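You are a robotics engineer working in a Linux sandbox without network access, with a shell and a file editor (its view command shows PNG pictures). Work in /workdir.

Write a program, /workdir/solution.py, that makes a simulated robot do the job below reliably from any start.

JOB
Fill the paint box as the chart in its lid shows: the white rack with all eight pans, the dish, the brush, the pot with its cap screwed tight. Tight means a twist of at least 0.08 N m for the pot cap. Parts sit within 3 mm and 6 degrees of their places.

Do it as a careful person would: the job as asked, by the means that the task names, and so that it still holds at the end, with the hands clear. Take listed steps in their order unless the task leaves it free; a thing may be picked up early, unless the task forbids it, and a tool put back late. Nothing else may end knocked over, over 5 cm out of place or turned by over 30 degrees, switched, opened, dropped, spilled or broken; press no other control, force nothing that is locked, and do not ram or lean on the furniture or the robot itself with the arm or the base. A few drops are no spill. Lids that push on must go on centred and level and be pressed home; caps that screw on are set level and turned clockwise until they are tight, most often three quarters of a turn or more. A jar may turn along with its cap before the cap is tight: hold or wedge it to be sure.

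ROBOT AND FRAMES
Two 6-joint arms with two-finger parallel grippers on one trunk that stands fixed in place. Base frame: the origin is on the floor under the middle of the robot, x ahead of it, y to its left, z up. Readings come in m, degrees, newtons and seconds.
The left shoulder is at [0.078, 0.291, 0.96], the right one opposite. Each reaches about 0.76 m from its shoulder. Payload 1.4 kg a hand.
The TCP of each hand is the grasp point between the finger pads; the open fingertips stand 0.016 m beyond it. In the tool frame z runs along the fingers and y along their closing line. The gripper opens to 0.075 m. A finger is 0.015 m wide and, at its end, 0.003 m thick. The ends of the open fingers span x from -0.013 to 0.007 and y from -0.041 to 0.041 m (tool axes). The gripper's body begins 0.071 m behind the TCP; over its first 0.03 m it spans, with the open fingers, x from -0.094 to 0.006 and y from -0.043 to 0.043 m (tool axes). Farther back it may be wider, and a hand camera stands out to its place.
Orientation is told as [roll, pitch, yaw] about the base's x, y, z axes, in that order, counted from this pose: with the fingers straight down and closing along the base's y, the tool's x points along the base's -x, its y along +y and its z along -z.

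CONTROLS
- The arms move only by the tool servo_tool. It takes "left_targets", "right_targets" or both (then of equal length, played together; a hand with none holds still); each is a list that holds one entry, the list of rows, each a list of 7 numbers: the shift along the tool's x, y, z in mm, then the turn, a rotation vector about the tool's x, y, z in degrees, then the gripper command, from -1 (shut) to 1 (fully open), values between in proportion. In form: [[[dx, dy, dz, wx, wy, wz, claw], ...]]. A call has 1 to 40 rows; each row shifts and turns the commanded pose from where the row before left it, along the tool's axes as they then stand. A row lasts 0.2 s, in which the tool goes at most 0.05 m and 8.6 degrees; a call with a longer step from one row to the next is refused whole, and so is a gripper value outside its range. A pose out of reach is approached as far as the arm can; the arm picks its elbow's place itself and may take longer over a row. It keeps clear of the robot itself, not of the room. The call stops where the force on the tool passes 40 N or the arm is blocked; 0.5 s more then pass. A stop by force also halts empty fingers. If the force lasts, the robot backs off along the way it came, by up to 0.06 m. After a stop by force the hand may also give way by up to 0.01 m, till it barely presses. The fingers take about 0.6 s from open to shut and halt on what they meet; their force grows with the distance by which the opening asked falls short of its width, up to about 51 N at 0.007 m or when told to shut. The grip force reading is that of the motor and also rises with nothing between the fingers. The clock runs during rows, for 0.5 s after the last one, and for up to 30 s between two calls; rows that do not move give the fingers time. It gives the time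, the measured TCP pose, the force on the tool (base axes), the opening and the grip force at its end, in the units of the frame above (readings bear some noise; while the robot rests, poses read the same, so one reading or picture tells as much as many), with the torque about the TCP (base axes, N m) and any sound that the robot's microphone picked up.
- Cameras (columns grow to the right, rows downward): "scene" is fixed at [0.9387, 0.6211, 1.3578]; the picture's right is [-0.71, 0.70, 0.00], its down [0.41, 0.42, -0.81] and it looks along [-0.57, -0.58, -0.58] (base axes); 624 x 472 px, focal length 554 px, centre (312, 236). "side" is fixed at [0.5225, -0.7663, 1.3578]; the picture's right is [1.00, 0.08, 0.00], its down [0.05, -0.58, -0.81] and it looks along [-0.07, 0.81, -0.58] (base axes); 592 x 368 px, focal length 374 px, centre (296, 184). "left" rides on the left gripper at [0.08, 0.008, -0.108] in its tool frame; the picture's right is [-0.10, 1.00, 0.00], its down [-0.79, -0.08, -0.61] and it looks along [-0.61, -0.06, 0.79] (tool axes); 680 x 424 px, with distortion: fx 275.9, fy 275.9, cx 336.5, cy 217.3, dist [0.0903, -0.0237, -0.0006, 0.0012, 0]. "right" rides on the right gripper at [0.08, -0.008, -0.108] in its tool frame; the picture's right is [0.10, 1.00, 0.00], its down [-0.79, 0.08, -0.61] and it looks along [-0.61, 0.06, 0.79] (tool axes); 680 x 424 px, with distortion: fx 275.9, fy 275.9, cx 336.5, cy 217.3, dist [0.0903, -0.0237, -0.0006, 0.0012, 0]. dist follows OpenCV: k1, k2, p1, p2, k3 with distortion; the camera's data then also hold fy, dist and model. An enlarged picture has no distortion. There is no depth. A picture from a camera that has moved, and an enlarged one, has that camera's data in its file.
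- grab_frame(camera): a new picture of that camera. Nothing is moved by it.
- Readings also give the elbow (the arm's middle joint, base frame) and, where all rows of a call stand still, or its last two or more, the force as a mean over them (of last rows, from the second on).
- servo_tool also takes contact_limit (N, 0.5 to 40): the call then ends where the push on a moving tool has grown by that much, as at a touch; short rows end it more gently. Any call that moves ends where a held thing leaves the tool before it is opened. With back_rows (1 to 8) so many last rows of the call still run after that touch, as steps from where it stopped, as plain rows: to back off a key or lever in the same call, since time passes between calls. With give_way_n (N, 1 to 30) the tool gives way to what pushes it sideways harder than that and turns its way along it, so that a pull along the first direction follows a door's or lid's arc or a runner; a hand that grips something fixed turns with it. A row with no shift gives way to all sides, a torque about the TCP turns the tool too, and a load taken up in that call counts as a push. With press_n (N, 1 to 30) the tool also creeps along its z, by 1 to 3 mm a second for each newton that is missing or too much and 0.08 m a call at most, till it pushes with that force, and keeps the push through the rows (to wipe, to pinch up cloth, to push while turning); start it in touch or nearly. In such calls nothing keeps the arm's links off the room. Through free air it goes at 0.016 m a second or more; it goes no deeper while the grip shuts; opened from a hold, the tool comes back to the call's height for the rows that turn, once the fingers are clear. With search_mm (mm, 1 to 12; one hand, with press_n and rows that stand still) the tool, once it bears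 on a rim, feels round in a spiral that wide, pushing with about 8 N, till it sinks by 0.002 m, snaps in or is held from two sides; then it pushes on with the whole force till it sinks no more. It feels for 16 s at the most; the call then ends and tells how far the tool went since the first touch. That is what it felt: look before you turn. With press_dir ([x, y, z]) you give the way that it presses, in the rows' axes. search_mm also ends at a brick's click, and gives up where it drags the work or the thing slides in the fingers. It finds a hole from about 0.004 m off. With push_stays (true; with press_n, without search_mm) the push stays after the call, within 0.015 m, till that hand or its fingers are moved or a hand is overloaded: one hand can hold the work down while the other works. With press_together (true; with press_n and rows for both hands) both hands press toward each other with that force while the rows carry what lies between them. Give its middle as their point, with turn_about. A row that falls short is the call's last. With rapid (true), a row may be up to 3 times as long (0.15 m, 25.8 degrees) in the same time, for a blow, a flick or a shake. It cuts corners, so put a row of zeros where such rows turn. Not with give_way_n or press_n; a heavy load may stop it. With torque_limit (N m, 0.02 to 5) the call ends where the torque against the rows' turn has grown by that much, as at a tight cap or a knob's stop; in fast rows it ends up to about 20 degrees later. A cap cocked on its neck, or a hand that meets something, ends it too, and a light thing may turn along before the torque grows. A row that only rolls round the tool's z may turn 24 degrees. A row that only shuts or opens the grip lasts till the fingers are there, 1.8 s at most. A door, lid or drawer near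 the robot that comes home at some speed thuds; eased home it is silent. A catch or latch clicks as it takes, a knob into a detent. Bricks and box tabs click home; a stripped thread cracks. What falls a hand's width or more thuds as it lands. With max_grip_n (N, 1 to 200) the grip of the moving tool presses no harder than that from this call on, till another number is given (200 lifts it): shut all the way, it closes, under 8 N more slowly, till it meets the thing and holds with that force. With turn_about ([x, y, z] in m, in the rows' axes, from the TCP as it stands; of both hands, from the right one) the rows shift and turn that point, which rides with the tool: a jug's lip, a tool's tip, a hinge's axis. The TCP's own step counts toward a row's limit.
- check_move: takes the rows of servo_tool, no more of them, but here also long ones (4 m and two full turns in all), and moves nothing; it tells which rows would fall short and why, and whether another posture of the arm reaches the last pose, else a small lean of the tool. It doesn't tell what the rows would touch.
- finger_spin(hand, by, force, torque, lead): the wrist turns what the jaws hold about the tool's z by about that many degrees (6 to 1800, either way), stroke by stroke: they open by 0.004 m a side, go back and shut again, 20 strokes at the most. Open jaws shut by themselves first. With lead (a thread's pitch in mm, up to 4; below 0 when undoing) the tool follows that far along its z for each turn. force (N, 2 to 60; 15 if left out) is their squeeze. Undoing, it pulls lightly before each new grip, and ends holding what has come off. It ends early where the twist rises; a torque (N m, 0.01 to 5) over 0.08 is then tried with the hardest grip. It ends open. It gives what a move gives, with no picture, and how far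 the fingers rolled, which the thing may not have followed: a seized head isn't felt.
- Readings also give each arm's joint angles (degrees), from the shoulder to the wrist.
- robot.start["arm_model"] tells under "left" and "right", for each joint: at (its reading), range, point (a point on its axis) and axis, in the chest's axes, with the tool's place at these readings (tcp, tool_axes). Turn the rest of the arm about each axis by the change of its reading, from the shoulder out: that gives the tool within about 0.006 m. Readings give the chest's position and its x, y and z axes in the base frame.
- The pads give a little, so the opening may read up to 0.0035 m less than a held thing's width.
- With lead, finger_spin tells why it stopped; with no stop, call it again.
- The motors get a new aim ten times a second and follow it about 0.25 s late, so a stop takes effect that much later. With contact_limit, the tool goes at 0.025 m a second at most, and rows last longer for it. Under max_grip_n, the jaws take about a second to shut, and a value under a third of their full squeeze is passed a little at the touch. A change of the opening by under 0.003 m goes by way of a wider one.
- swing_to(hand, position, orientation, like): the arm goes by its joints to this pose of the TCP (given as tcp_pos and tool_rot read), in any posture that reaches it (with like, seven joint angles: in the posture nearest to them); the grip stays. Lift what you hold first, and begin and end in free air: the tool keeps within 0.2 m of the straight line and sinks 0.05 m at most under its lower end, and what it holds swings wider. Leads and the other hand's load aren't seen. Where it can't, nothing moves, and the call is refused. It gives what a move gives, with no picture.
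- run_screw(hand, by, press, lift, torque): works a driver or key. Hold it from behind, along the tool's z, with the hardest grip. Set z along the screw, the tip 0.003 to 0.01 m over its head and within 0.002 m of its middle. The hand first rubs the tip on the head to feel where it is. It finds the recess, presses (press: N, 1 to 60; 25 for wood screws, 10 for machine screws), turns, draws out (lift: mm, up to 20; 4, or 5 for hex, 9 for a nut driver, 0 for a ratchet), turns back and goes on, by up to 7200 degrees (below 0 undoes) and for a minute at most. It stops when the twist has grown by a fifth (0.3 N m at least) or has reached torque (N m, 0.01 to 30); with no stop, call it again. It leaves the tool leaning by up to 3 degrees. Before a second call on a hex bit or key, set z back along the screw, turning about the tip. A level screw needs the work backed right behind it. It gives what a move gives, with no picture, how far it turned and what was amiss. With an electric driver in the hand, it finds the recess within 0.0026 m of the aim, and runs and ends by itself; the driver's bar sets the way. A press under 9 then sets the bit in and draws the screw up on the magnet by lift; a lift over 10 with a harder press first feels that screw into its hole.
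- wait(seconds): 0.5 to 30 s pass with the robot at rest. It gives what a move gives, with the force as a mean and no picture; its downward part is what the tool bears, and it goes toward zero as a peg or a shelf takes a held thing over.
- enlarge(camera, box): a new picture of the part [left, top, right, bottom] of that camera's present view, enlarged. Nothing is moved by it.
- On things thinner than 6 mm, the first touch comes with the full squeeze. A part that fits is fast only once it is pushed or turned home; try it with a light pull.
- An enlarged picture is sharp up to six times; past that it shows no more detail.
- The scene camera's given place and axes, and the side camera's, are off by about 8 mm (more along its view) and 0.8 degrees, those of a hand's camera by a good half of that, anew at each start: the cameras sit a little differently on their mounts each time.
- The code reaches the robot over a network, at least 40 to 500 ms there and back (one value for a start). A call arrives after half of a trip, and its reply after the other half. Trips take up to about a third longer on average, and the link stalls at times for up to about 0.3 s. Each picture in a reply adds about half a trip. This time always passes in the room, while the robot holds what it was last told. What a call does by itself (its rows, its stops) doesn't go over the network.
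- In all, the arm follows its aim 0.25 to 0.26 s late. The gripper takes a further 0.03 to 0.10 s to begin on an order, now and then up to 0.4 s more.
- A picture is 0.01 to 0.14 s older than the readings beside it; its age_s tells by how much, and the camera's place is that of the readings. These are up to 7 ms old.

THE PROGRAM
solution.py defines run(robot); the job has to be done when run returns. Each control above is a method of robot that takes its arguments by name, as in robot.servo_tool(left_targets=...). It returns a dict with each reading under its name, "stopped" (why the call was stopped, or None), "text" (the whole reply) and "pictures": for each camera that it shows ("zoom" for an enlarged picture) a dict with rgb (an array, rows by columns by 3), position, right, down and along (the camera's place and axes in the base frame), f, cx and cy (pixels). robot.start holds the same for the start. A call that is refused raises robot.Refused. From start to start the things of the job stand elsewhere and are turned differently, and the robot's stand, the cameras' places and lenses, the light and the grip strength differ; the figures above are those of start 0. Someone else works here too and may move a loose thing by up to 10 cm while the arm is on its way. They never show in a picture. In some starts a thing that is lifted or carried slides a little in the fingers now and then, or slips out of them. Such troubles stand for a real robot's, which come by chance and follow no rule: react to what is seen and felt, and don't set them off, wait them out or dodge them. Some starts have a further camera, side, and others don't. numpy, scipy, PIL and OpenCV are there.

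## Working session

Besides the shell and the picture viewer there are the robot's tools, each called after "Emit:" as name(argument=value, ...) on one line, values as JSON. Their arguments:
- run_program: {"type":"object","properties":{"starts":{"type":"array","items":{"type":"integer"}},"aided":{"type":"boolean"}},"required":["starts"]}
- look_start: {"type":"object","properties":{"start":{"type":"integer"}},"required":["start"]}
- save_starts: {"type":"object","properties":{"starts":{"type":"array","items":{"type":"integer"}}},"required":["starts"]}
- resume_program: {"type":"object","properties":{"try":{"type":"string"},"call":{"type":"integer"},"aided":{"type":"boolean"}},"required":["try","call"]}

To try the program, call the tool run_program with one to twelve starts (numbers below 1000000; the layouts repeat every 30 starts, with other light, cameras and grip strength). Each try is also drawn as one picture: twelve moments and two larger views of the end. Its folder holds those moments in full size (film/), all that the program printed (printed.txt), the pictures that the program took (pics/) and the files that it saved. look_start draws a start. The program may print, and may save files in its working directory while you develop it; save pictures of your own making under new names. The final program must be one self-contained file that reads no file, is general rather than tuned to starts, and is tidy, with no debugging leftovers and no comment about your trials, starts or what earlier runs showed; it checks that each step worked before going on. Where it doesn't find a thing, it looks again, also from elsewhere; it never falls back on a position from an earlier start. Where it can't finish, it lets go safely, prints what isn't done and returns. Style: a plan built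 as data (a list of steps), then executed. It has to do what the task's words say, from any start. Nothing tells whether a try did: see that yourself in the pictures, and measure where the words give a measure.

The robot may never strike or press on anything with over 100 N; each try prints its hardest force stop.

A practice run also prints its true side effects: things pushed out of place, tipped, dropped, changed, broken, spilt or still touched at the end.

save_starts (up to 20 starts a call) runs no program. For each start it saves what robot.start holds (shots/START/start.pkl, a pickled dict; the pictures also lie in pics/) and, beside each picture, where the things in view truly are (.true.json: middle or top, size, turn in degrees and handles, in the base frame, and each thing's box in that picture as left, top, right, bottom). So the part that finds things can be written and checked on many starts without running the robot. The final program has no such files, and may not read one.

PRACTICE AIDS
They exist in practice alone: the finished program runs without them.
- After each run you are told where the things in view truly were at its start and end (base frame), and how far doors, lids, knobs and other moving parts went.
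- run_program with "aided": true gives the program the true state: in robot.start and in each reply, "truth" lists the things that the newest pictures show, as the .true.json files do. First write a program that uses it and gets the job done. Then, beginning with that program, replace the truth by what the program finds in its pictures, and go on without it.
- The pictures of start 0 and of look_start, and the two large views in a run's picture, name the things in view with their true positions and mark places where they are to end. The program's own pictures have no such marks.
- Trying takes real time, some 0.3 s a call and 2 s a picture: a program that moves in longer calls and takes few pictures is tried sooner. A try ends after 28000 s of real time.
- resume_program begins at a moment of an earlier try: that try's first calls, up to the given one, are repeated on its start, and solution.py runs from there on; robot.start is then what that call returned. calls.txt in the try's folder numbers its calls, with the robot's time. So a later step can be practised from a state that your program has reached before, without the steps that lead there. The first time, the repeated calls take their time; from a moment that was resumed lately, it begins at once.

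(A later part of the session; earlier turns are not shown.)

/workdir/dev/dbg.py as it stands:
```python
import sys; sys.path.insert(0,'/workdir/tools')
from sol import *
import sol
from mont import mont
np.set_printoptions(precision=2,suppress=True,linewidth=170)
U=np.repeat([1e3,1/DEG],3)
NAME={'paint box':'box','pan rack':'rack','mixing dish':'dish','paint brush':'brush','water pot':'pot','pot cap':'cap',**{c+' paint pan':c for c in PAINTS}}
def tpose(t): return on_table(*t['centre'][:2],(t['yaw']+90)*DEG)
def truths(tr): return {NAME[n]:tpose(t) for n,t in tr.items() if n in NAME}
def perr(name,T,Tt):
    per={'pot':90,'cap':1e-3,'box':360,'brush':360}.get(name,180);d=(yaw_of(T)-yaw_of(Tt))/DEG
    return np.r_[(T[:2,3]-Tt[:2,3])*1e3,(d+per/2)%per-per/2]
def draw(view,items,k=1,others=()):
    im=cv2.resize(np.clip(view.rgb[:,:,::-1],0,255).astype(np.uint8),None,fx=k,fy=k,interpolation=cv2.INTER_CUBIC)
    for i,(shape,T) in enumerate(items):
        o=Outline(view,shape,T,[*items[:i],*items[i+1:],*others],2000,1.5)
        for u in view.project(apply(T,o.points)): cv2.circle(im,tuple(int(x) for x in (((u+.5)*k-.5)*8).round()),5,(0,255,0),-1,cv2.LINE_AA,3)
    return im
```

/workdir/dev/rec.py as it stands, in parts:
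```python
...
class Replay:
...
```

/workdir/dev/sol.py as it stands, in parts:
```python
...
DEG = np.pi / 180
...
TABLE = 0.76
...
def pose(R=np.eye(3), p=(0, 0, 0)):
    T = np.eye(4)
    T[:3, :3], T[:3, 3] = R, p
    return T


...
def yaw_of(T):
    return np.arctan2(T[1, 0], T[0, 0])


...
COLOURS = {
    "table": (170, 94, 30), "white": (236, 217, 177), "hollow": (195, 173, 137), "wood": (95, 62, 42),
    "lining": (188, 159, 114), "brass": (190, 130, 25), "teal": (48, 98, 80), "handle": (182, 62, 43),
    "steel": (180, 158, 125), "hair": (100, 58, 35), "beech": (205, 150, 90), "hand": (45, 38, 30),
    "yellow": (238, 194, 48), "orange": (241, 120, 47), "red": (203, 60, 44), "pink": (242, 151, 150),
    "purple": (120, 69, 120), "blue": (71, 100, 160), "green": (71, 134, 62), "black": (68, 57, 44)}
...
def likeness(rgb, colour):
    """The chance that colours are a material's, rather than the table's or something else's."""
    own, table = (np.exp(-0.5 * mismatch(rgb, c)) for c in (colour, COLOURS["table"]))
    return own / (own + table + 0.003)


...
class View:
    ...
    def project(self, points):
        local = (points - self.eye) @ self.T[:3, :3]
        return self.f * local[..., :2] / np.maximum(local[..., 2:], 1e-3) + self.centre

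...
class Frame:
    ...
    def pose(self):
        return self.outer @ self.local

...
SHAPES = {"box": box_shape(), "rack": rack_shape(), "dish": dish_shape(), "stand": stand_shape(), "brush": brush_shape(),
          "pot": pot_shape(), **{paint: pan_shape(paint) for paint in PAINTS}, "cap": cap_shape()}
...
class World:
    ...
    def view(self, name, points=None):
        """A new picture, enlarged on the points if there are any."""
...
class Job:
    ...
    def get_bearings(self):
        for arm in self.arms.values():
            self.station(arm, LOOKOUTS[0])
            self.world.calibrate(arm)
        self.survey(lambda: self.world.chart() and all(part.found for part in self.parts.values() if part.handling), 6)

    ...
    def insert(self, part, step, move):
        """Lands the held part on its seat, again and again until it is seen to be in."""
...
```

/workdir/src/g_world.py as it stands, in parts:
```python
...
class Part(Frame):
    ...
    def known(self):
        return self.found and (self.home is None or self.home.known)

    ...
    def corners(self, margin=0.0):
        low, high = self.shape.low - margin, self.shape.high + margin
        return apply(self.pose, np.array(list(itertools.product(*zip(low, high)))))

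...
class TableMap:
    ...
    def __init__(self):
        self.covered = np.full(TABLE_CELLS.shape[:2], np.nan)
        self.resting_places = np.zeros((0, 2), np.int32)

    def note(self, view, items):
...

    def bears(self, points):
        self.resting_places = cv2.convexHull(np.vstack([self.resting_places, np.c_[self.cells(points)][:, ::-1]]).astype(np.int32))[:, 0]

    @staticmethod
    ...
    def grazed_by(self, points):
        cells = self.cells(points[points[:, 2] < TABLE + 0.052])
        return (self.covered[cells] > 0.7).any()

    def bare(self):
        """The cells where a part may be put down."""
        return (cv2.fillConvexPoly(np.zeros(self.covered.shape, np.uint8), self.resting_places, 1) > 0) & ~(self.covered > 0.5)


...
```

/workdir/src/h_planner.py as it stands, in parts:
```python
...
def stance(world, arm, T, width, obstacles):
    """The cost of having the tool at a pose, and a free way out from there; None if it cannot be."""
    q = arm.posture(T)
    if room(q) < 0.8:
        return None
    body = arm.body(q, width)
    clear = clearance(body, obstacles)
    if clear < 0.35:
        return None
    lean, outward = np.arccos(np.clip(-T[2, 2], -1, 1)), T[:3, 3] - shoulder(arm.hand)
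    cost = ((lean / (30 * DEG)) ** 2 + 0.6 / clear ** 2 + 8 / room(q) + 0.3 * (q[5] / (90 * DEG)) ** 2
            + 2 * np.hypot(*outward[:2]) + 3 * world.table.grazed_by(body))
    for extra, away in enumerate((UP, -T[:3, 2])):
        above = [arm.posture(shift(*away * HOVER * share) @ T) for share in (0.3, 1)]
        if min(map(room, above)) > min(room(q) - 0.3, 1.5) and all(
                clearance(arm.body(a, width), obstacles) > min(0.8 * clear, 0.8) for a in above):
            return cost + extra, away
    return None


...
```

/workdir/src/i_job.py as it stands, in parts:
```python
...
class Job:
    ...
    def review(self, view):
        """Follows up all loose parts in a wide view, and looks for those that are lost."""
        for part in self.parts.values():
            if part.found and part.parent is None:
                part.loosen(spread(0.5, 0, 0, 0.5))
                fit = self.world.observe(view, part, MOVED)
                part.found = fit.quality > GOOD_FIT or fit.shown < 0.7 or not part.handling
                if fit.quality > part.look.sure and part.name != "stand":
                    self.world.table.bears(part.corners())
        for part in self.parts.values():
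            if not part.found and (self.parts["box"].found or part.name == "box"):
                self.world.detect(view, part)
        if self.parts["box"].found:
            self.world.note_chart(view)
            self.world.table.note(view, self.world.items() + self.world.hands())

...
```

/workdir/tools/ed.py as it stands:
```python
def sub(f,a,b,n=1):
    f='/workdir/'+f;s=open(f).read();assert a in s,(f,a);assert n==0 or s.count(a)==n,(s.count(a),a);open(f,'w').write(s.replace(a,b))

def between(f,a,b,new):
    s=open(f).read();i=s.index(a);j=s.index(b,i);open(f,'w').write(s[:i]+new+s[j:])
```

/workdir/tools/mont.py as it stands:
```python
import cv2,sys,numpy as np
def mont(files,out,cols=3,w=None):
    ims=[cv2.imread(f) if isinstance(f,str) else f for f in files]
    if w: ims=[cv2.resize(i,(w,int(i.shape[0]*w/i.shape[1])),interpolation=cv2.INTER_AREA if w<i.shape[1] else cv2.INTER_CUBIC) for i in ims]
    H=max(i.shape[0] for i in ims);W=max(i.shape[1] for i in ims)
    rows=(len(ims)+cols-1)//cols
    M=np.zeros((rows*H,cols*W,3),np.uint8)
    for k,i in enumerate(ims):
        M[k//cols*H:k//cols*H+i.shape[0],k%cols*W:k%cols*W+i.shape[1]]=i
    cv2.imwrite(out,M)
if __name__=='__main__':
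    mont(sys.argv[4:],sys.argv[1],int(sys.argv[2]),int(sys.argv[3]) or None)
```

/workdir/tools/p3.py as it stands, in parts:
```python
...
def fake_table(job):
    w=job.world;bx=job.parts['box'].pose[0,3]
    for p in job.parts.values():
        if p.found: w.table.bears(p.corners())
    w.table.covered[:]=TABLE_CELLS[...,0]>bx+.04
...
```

View /workdir/view/a.png

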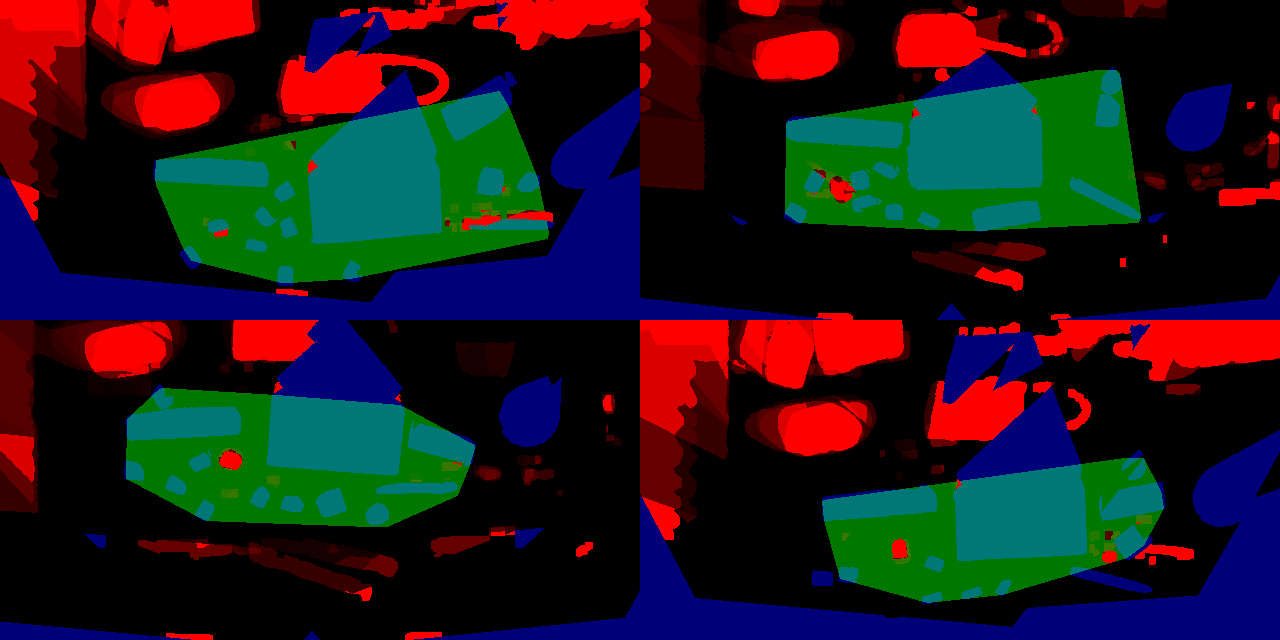

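```bash
cd /workdir; cat > tools/s7.py <<'E'
import sys; sys.path.insert(0,'/workdir/dev')
from dbg import *
from rec import *
rb=Replay('016_start3');job=Job(rb);w=job.world;om=sol.measure;ims=[]
def m(view,shape,prior,doubt,others):
    f=om(view,shape,prior,doubt,others)
    if shape is SHAPES['yellow'] and f.pose is not None and prior[0,3]<.6:
        print(view.name,(prior[:2,3]*1e3).round(),round(yaw_of(prior)/DEG),(f.pose[:3,3]*1e3).round(),round(yaw_of(f.pose)/DEG),'q%.2f c%.2f s%.2f'%f[1:4])
        u=view.project(f.pose[None,:3,3])[0];im=draw(view,[(shape,f.pose)],4);mk=likeness(cv2.GaussianBlur(view.rgb,(0,0),.7),COLOURS['yellow'])
        a=cv2.getRectSubPix(im,(200,200),tuple((u*4).tolist()));b=cv2.resize(cv2.getRectSubPix((mk*255).astype(np.uint8),(50,50),tuple(u.tolist())),(200,200));ims.append(np.vstack([a,np.dstack([b]*3)]))
    return f
sol.measure=m
try: job.get_bearings()
except Exception as e: print(e)
cv2.imwrite('view/a.png',np.hstack(ims[:7]))
E
python tools/s7.py
```

```text
right [486. 216.] 66 [488. 225. 762.] 63 q0.48 c0.87 s0.41
left [470. 226.] 30 [469. 225. 760.] 32 q0.49 c1.00 s1.00
(no zoom)
left [470. 226.] 30 [469. 225. 760.] 32 q0.49 c1.00 s1.00
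left [472. 224.] 30 [472. 223. 760.] 31 q0.57 c1.00 s1.00
(no zoom)
left [472. 224.] 30 [472. 223. 760.] 31 q0.57 c1.00 s1.00
left [478. 220.] 66 [473. 223. 760.] 33 q0.66 c0.99 s0.03
right [472. 222.] -78 [476. 227. 761.] -74 q0.56 c1.00 s0.95
(no zoom)
right [472. 222.] -78 [476. 227. 761.] -74 q0.56 c1.00 s0.95
list index out of range
```

View /workdir/view/a.png

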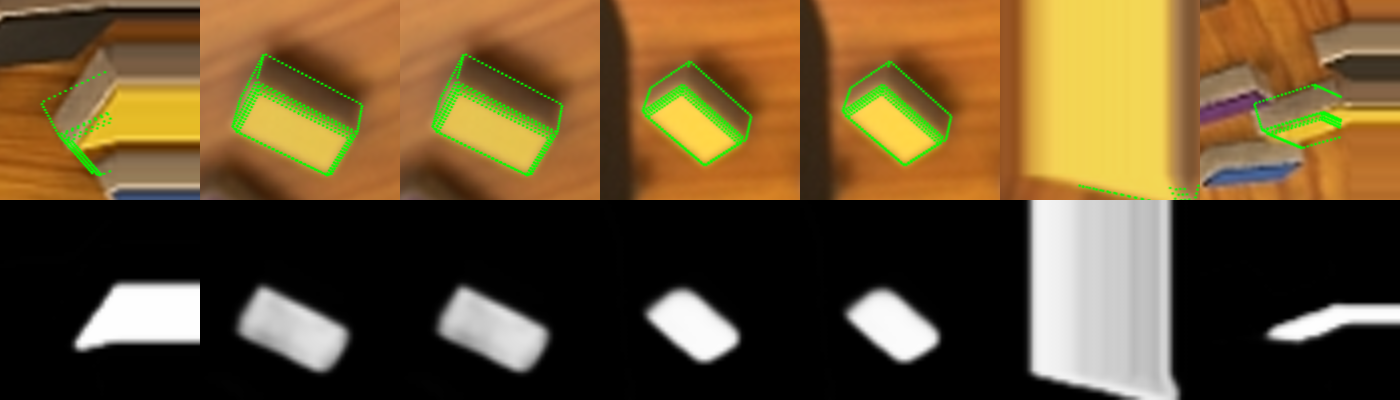

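```bash
cd /workdir; head -8 runs/016_start3/trace.txt | cut -c1-100; python - <<'E'
import sys; sys.path.insert(0,'tools')
from ed import *
f='src/g_world.py'
sub(f,'''    def bears(self, points):
        self.resting_places = cv2.convexHull(np.vstack([self.resting_places, np.c_[self.cells(points)][:, ::-1]]).astype(np.int32))[:, 0]
''','''    def bears(self, part):
        """Takes in that a part lies on the table, which explains whatever has been seen there."""
        footprint = np.c_[self.cells(part.corners())][:, ::-1].astype(np.int32)
        self.resting_places = cv2.convexHull(np.vstack([self.resting_places, footprint]))[:, 0]
        self.known = cv2.fillConvexPoly(self.known, self.resting_places, 1)
        self.near_known = cv2.dilate(self.known, np.ones((41, 41)))
        around = cv2.convexHull(np.c_[self.cells(part.corners(0.016))][:, ::-1].astype(np.int32))
        self.covered[cv2.fillConvexPoly(np.zeros_like(self.known), around, 1) > 0] = np.nan
''')
sub(f,'''        self.resting_places = np.zeros((0, 2), np.int32)
''','''        self.known, self.near_known = np.zeros((2, *self.covered.shape), np.uint8)
        self.resting_places = np.zeros((0, 2), np.int32)
''')
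sub(f,'''        cells = self.cells(points[points[:, 2] < TABLE + 0.052])
        return (self.covered[cells] > 0.7).any()
''','''        """Whether low points pass over clutter, or over ground that is not well known."""
        cells = self.cells(points[points[:, 2] < TABLE + 0.052])
        return (self.covered[cells] > 0.4).any() or not self.near_known[cells].all()
''')
sub(f,'''        return (cv2.fillConvexPoly(np.zeros(self.covered.shape, np.uint8), self.resting_places, 1) > 0) & ~(self.covered > 0.5)''','''        return (self.known > 0) & ~(self.covered > 0.5)''')
sub('src/i_job.py','self.world.table.bears(part.corners())','self.world.table.bears(part)')
sub('tools/p3.py','w.table.bears(p.corners())','w.table.bears(p)')
sub('src/h_planner.py','3 * world.table.grazed_by(body)','1.5 * world.table.grazed_by(body)')
E
python tools/build.py; cat > tools/s7.py <<'E'
import sys; sys.path.insert(0,'/workdir/dev')
from dbg import *
from rec import *
rb=Replay('016_start3');job=Job(rb);w=job.world;om=sol.measure;ims=[]
def m(view,shape,prior,doubt,others):
    f=om(view,shape,prior,doubt,others)
    if shape is SHAPES['box'] and f.pose is not None and len(ims)<6:
        print(view.name,(prior[:2,3]*1e3).round(),round(yaw_of(prior)/DEG),(f.pose[:3,3]*1e3).round(),round(yaw_of(f.pose)/DEG),'q%.2f c%.2f s%.2f'%f[1:4]);ims.append(cv2.resize(draw(view,[(shape,f.pose)]),(510,318)))
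    return f
sol.measure=m
try: job.get_bearings()
except Exception as e: print(e)
cv2.imwrite('view/a.png',np.vstack([np.hstack(ims[:3]),np.hstack(ims[3:6])]))
E
python tools/s7.py
```

```text
[10 17]    found box [556. -59.] err [ 5.4 -3.  -0.5] z 0.773 tilt 0
[10 17]    found rack [592. 202.] err [ 2.1 -7.1 -0.1] z 0.774 tilt 0
[10 17]    found dish [ 427. -121.] err [ 2.1 -3.5 -0.5] z 0.768 tilt 0
[10 17]    found brush [ 454. -317.] err [ 0.3 -4.3 -0.6] z 0.766 tilt 15
[10 17]    found pot [ 626. -323.] err [-0.7 -5.  -2. ] z 0.774 tilt 0
[10 17]    found orange [437. 106.] err [ 4.5 -2.1 -1.2] z 0.768 tilt 0
[10 17]    found pink [419.  38.] err [ 4.3 -2.  -0.4] z 0.768 tilt 0
[10 17]    found purple [502. 174.] err [ 5.5 -4.3 -1.5] z 0.768 tilt 0
1743 lines
left [ 550. -100.] 24 [ 572. -102.  769.] 16 q0.27 c1.00 s0.66
left [ 574. -108.] 8 [567. -50. 773.] 4 q0.64 c1.00 s0.54
left [ 538. -122.] 40 [547. -97. 767.] 48 q0.12 c0.79 s0.81
right [ 746. -110.] 8 [ 756. -108.  791.] -2 q0.11 c0.62 s0.99
right [738. -82.] -24 [771. -89. 764.] -31 q0.14 c0.74 s1.00
right [800. 514.] -40 [782. 516. 726.] -36 q0.06 c0.70 s0.81
(no zoom)
(no zoom)
(no zoom)
list index out of range
```

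View /workdir/view/a.png

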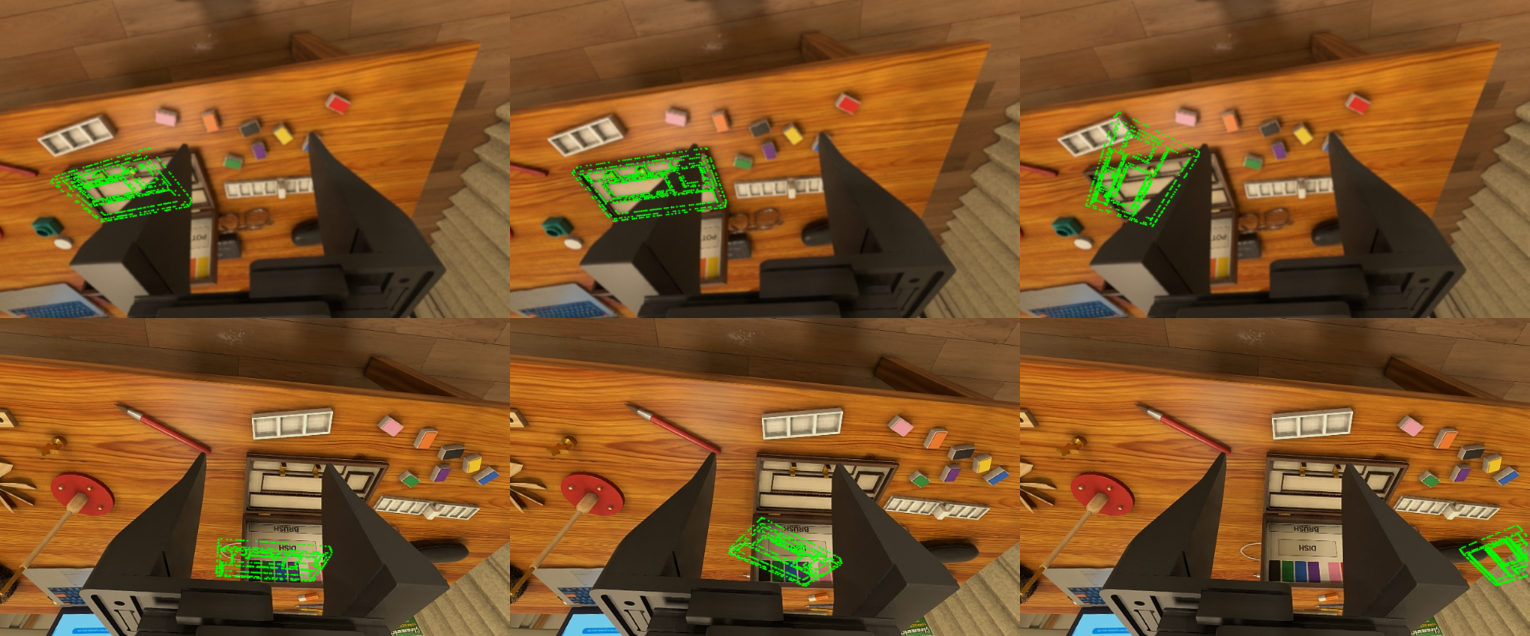

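```bash
cd /workdir; wc -l src/*.py; cat solution.py
```

```text
  169 src/a_frames.py
  180 src/b_shapes.py
  262 src/c_vision.py
   86 src/d_parts.py
  111 src/e_filter.py
  167 src/f_arm.py
  204 src/g_world.py
  174 src/h_planner.py
  374 src/i_job.py
 1727 total
import sys; sys.path.insert(0,'/workdir/dev')
from tr import *
def body(robot,G):
    job=Job(robot);job.get_bearings();G.P(job.world.chart(),job.world.swatches.max(1))
    plan=make_plan(PAINTS)[8:];sol.ATTEMPTS=2
    job.work_through(plan);job.inspect(plan);job.withdraw()
def run(robot): main(robot,body)
```

```bash
cd /workdir; cat src/i_job.py
```

```text
# ---------------------------------------------------------------- the job

# A step: a part, what it goes into, its pose there, how high the rim stands over that, the push that seats
# it, the ways round that it may lie, and whether it is screwed on.
Step = namedtuple("Step", "part home seat rim push ways screwed", defaults=(spins(1), False))
# Where the left hand looks from: x, y, z, heading and lean. The right hand's places mirror these.
LOOKOUTS = [(0.36, 0.18, 1.0, 0, 0), (0.36, 0.18, 1.0, 0, 28), (0.40, 0.36, 1.0, -15, 20), (0.30, 0.33, 0.98, 0, 0),
            (0.56, 0.42, 1.0, -35, 35), (0.52, 0.26, 1.02, 0, 25)]
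PARKED = (0.24, 0.42, 0.97, 25, 5)
MOVED = spread(7, 0.1, 0.1, 8)
SLID = spread(3, 3, 6, 6)
PITCH, THREAD_DEPTH = 3 * MM, 7.2 * MM
TIGHT, TURNING_SQUEEZE = 0.11, 15
ATTEMPTS = 6


def make_plan(chart):
    """The pans go in from the rack's knob outwards, which leaves the fingers most room."""
    def pocket(name, height):
        return shift(*np.array([*POCKETS[name][:2], height]) * MM)

    wells = sorted(zip(chart, WELLS), key=lambda well: abs(well[1]))
    return [*(Step(paint, "rack", shift(0, y * MM, 3.8 * MM), 5.6 * MM, 4) for paint, y in wells),
            Step("rack", "box", pocket("rack", 8.2), 5 * MM, 6),
            Step("dish", "box", pocket("dish", 7.8), 4 * MM, 5),
            Step("brush", "box", pocket("brush", 15.5), 10 * MM, 8, ways=spins(2)),
            Step("pot", "box", pocket("pot", 7.8), 8 * MM, 5),
            Step("cap", "pot", shift(z=27 * MM), 0, 3, screwed=True)]


class Job:
    def __init__(self, robot):
        self.world, self.grudges, self.failures = World(robot), Grudges(), Counter()
        self.parts, self.arms, self.move = self.world.parts, self.world.arms, None

    # ---- going and looking

    def travel(self, arm, T, load=None):
        goal = arm.posture(T)
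        if room(goal) < 0:
            raise Trouble(f"the {arm.hand} arm cannot reach there")
        arm.follow(route(self.world, arm, goal, load))

    def station(self, arm, station):
        T = station_pose(arm, *station)
        if arm.posture(T) is None or np.abs(arm.posture(T) - arm.q).max() > 5 * DEG:
            self.travel(arm, T)

    def make_way_for(self, arm):
        self.station(next(other for other in self.arms.values() if other is not arm), PARKED)

    def rise(self, arm, away=UP):
        """Backs off from the work, nearer to the shoulder if the arm is too short for it."""
        inward = (shoulder(arm.hand) - arm.tool.pose[:3, 3]) * [1, 1, 0]
        goals = [shift(*away * HOVER + share * inward) @ arm.tool.pose for share in (0, 0.01, 0.02, 0.04, 0.08)]
        arm.glide(next((T for T in goals if room(arm.posture(T)) > 0.3), goals[-1]), 1.5 * DEG)

    def review(self, view):
        """Follows up all loose parts in a wide view, and looks for those that are lost."""
        for part in self.parts.values():
            if part.found and part.parent is None:
                part.loosen(spread(0.5, 0, 0, 0.5))
                fit = self.world.observe(view, part, MOVED)
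                part.found = fit.quality > GOOD_FIT or fit.shown < 0.7 or not part.handling
                if fit.quality > part.look.sure and part.name != "stand":
                    self.world.table.bears(part)
        for part in self.parts.values():
            if not part.found and (self.parts["box"].found or part.name == "box"):
                self.world.detect(view, part)
        if self.parts["box"].found:
            self.world.note_chart(view)
            self.world.table.note(view, self.world.items() + self.world.hands())

    def survey(self, enough, least=1):
        """Looks from one lookout after another until enough is known."""
        for count, (lookout, arm) in enumerate(itertools.product(LOOKOUTS, self.arms.values())):
            if count >= least and enough():
                return
            with contextlib.suppress(Trouble):
                self.station(arm, lookout)
                self.review(self.world.view(arm.hand))
        for name in self.world.cameras:
            if name not in SIDE and not enough():
                self.review(self.world.view(name))

    def get_bearings(self):
        for arm in self.arms.values():
            self.station(arm, LOOKOUTS[0])
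            self.world.calibrate(arm)
        self.survey(lambda: self.world.chart() and all(part.found for part in self.parts.values() if part.handling), 6)

    def sight(self, arm, part, home, seat):
        """Measures the held part and what it goes into in one picture."""
        view = self.world.view(arm.hand, np.vstack([part.corners(0.01), apply(home.pose @ seat @ inverse(part.pose), part.corners(0.022))]))
        fits = [self.world.observe(view, home, MOVED), self.world.observe(view, part, SLID)]
        if min(fit.quality for fit in fits) < GOOD_FIT:
            raise Trouble(f"the {part.name} or the {home.name} is not where it should be")

    # ---- taking and letting go

    def approach(self, part, move):
        """Brings the open hand over a part, and tells whether the part still lies there."""
        arm, expected = move.arm, part.pose
        self.make_way_for(arm)
        arm.opening = (move.grip.width + 2 * move.grip.gap) * MM
        self.travel(arm, shift(*move.pick.away * HOVER) @ part.pose @ move.pick.turn @ move.hold)
        self.review(self.world.view(arm.hand))
        change = offset(part.pose, expected)
        return part.known and np.linalg.norm(change[:3]) < 0.012 and abs(change[5]) < 12 * DEG

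    def close_in(self, part, move):
        for height in (0.4 * HOVER, 0):
            move.arm.glide(shift(*move.pick.away * height) @ part.pose @ move.pick.turn @ move.hold)
        self.look_between_fingers(part, move)

    def look_between_fingers(self, part, move):
        view = self.world.view(move.arm.hand, part.corners(0.012 if part.home is None else 0.03))
        if part.home is not None:
            self.world.observe(view, part.home)
        if self.world.observe(view, part, MOVED if part.home is None else SLID).quality < GOOD_FIT:
            raise Trouble(f"the {part.name} is not between the fingers")

    def clasp(self, part, move, squeeze):
        arm = move.arm
        arm.settle(part.pose @ move.pick.turn @ move.hold, PAD, (1, 1, 0.8, 2, 2, 2.5))
        arm.grip(0, max_grip_n=squeeze)
        part.local, part.seat = part.local @ move.pick.turn, None
        part.attach(arm.tool)
        part.loosen(np.diag([0.5 * MM, 3 * MM, 0.4 * MM, 3 * DEG, 1 * DEG, 4 * DEG]) ** 2)
        part.expect(arm.tool, inverse(move.hold), (50, 0.5, 50, 1, 50, 1))
        self.check_hold(part, move)

    @staticmethod
    def holds(move):
        return -4.5 < move.arm.width / MM - move.grip.width < 2.5

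    def check_hold(self, part, move):
        if not self.holds(move):
            raise Trouble(f"the {part.name} is not held")

    def pick(self, part, move):
        self.close_in(part, move)
        self.clasp(part, move, part.handling.squeeze)
        self.rise(move.arm, move.pick.away)
        self.check_hold(part, move)

    def release(self, move, share):
        move.arm.grip((move.grip.width + 2 * max(1.5, share * move.grip.gap)) * MM)

    def set_down(self, part, move):
        arm = move.arm

        def goal(height):
            return shift(z=height) @ move.spot @ move.place.turn @ inverse(part.local)

        self.travel(arm, shift(*move.place.away * 0.8 * HOVER) @ goal(0), part)
        self.check_hold(part, move)
        self.world.observe(self.world.view(arm.hand, part.corners(0.01)), part, SLID)
        arm.glide(goal(6 * MM))
        arm.glide(goal(-2 * MM), 0.5 * DEG)
        arm.press(2, part.local[:3, 3])
        if abs(part.pose[2, 3] - TABLE) > 6 * MM:
            raise Trouble(f"the {part.name} does not come to rest on the table")
        self.release(move, 0.6)
        part.rest()
        self.rise(arm, move.place.away)
        self.review(self.world.view(arm.hand))

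    # ---- seating

    def insert(self, part, step, move):
        """Lands the held part on its seat, again and again until it is seen to be in."""
        arm, home, seat = move.arm, self.parts[step.home], step.seat @ move.place.turn
        x, y = part.shape.high[:2] / MM
        tolerance = np.array([0.7, 0.7, 2, *np.minimum(np.array([1.2 / y, 1 / x, 0.7 / max(x, y)]) / DEG, 2)])
        on_rim = shift(z=step.rim) @ seat, (99, 99, 0.6, 99, 99, 99)

        def goal(height):
            return shift(z=height) @ home.pose @ seat @ inverse(part.local)

        self.travel(arm, shift(*move.place.away * 0.8 * HOVER) @ goal(0), part)
        self.check_hold(part, move)
        self.sight(arm, part, home, seat)
        for _ in range(8):
            arm.glide(goal(step.rim + 4 * MM))
            self.sight(arm, part, home, seat)
            arm.settle(goal(step.rim + 4 * MM), part.local[:3, 3], tolerance)
            arm.glide(goal(-MM), 0.5 * DEG)
            arm.press(step.push, part.local[:3, 3])
            part.loosen(spread(0.3, 0.3, 1.5, 1.5))
            home.loosen(spread(0.7, 0, 0, 0.4))
            arm.tool.loosen(spread(0.4, 0.4, 0.2, 0.2))
            self.sight(arm, part, home, seat)
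            if step.screwed:
                part.expect(home, *on_rim)
            if part.surprise(home, seat, (0.5, 0.5, 0.5, *2 * tolerance[3:])) < 3:
                return
            if part.small and not step.screwed and part.surprise(home, *on_rim) < 2.5:
                part.expect(home, *on_rim)
        raise Trouble(f"the {part.name} does not go in")

    def leave(self, part, step, move, seat):
        self.release(move, 0.7 * step.screwed)
        part.reset(seat, spread(0.3, 0.3, 0.5, 0.6), self.parts[step.home])
        part.seat = seat
        self.rise(move.arm, move.place.away)
        self.check_seats(self.world.view(move.arm.hand), [part])

    def check_seats(self, view, parts):
        """Takes back the seat of each part that a view shows to be off it; gives the parts that it shows."""
        shown = []
        for part in parts:
            self.world.observe(view, part.home, MOVED if part.home.parent is None else None)
            part.loosen(spread(0.3, 0.3, 0.4, 0.4))
            fit = self.world.observe(view, part, SLID)
            if fit.shown > 0.5:
                shown.append(part)
                if fit.quality < GOOD_FIT or fit.colours < 0.4:
                    part.seat, part.found = None, False
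                elif part.surprise(part.home, part.seat, (0.8, 0.8, 0.8, 2, 2, 2)) > 3:
                    part.seat = None
        return shown

    def stroke(self, part, move, usual):
        """Turns the hand clockwise round the cap, as far as it goes or until the twist is well over the usual.

        Gives the twists felt, the postures passed, and whether the cap held firm.
        """
        arm, start, middle = move.arm, move.arm.tool.pose, part.pose[:3, 3]
        angles = np.arange(0, move.place.sweep + DEG, 5 * DEG)
        postures = [arm.posture(shift(*middle - UP * PITCH * a / (2 * np.pi)) @ pose(Rz(-a)) @ shift(*-middle) @ start) for a in angles]
        if min(map(room, postures)) < 0:
            raise Trouble(f"the {arm.hand} arm cannot turn the {part.name}")
        lean_in, twists, firm = arm.strain(-2 * UP * part.held, apply(inverse(start), middle)), [], False
        aims = [q + arm.trail(q) * np.tanh((q - last) / (0.3 * DEG)) + lean_in for last, q in zip(postures, postures[1:])]
        while 3 * len(twists) < len(aims) and not firm:
            twists.append(arm.send(aims[3 * len(twists):][:3])[f"{arm.hand}_torque"][2])
            firm = usual is not None and len(twists) > 1 and (np.array(twists) - usual[:len(twists)])[-2:].mean() > TIGHT
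        arm.send([arm.q + TWITCH, arm.q])
        return twists, postures[:3 * len(twists) + 1], firm

    def screw(self, part, step, move):
        """Turns the cap stroke by stroke, until it is down and has held firm twice. The first stroke is a free one."""
        arm, home, felt, firm = move.arm, self.parts[step.home], [], []
        depth = step.seat[2, 3] - (inverse(home.pose) @ part.pose)[2, 3]
        for _ in range(round(1200 * DEG / move.place.sweep)):
            twists, postures, held_firm = self.stroke(part, move, np.median(felt[:3], axis=0) if felt else None)
            firm.append(held_firm)
            if not held_firm:
                felt.append(twists)
                depth = min(depth + part.held * PITCH * move.place.sweep / (2 * np.pi), THREAD_DEPTH)
            self.release(move, 0.8)
            part.reset(shift(z=-depth) @ step.seat @ move.place.turn, spread(0.3, 1, 0.7, 0.1), home)
            arm.follow([*postures[:0:-3], postures[0]])
            self.look_between_fingers(part, move)
            depth = step.seat[2, 3] - part.local[2, 3]
            self.log('%.1f' % (depth / MM), twists, held_firm, (offset(part.local, step.seat @ move.place.turn) / UNITS).round(1))
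            if firm[-2:] == [True, True] and depth > THREAD_DEPTH - 1.5 * MM:
                return
            self.clasp(part, move._replace(pick=move.place._replace(turn=np.eye(4))), TURNING_SQUEEZE)
        raise Trouble(f"the {part.name} does not get tight")

    def log(self, *a):
        pass

    # ---- the steps

    @contextlib.contextmanager
    def blaming(self, kind, part, move):
        try:
            yield
        except Trouble:
            self.grudges.failures.append((kind, part, move.arm, move.hold))
            raise

    def put(self, step):
        part, home = self.parts[step.part], self.parts[step.home]
        for _ in range(4):
            self.survey(lambda: part.known and home.known, 0)
            if not (part.known and home.known):
                raise Trouble(f"the {(home if part.known else part).name} is not to be seen")
            move = self.move = choose_move(self.world, part, step, self.grudges)
            with self.blaming("pick", part, move):
                if not (self.approach(part, move) and home.known):
                    continue
                self.pick(part, move)
            if move.spot is not None:
                self.set_down(part, move)
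                continue
            with self.blaming("place", part, move):
                self.insert(part, step, move)
                if step.screwed:
                    self.screw(part, step, move)
                return self.leave(part, step, move, shift(z=-THREAD_DEPTH * step.screwed) @ step.seat @ move.place.turn)
        raise Trouble(f"the {part.name} does not get nearer to its place")

    def put_aside(self, part):
        """Sets a held part down on a free spot of the table."""
        move = self.move
        self.rise(move.arm)
        for T in itertools.islice(free_spots(self.world, part, part.pose[:3, 3]), 250):
            places = stances(self.world, part, T, part.handling.turns, 0.6, [(move.arm, move.grasp)])
            if places:
                return self.set_down(part, move._replace(place=places[move.arm, move.grasp], spot=T))

    def recover(self):
        """Leaves the hand empty and clear of the work after a step has failed."""
        if self.move is None:
            return
        arm = self.move.arm
        for part in self.parts.values():
            if part.held and self.holds(self.move):
                with contextlib.suppress(Trouble):
                    self.put_aside(part)
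            if part.held:
                with contextlib.suppress(Trouble):
                    self.release(self.move, 1)
                part.rest()
                part.found = False
        with contextlib.suppress(Trouble):
            if arm.tool.pose[2, 3] < TABLE + 0.07:
                self.rise(arm)
            self.review(self.world.view(arm.hand))
        self.move = None

    def done(self, step):
        part = self.parts[step.part]
        return part.seat is not None and part.found

    def next_step(self, plan):
        """The first step that is still open; one that keeps failing lets others go first, but none fills a gap later."""
        waiting = [step for step in plan if not self.done(step) and self.failures[step.part] < ATTEMPTS]
        ready = [step for k, step in enumerate(waiting) if not any(earlier.home == step.part or earlier.part == step.home for earlier in waiting[:k])]
        return min(ready, key=lambda step: (step.home != "rack", self.failures[step.part] // 2), default=None)

    def work_through(self, plan):
        while step := self.next_step(plan):
            try:
                self.put(step)
            except Trouble as trouble:
                print(f"{step.part}: {trouble}")
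                self.recover()
            self.failures[step.part] += not self.done(step)

    def inspect(self, plan):
        """Looks at everything that has been seated once more, from both sides."""
        for arm in self.arms.values():
            with contextlib.suppress(Trouble):
                self.make_way_for(arm)
                arm.opening = FULL_WIDTH
                middle = self.parts["box"].pose[:3, 3]
                self.station(arm, (middle[0] - 0.06, SIDE[arm.hand] * middle[1] + 0.06, 0.93, -10, 25))
                self.check_seats(self.world.view(arm.hand), [self.parts[step.part] for step in plan if self.done(step)])

    def withdraw(self):
        self.recover()
        for arm in self.arms.values():
            with contextlib.suppress(Trouble):
                self.station(arm, PARKED)


def run(robot):
    job = Job(robot)
    job.get_bearings()
    plan = make_plan(job.world.chart())
    for _ in range(3):
        job.work_through(plan)
        job.inspect(plan)
        if all(map(job.done, plan)):
            break
        job.failures.clear()
    job.withdraw()
    missing = [step.part for step in plan if not job.done(step)]
    print("Not done: " + ", ".join(missing) if missing else "The box is filled and the cap is tight.")
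```

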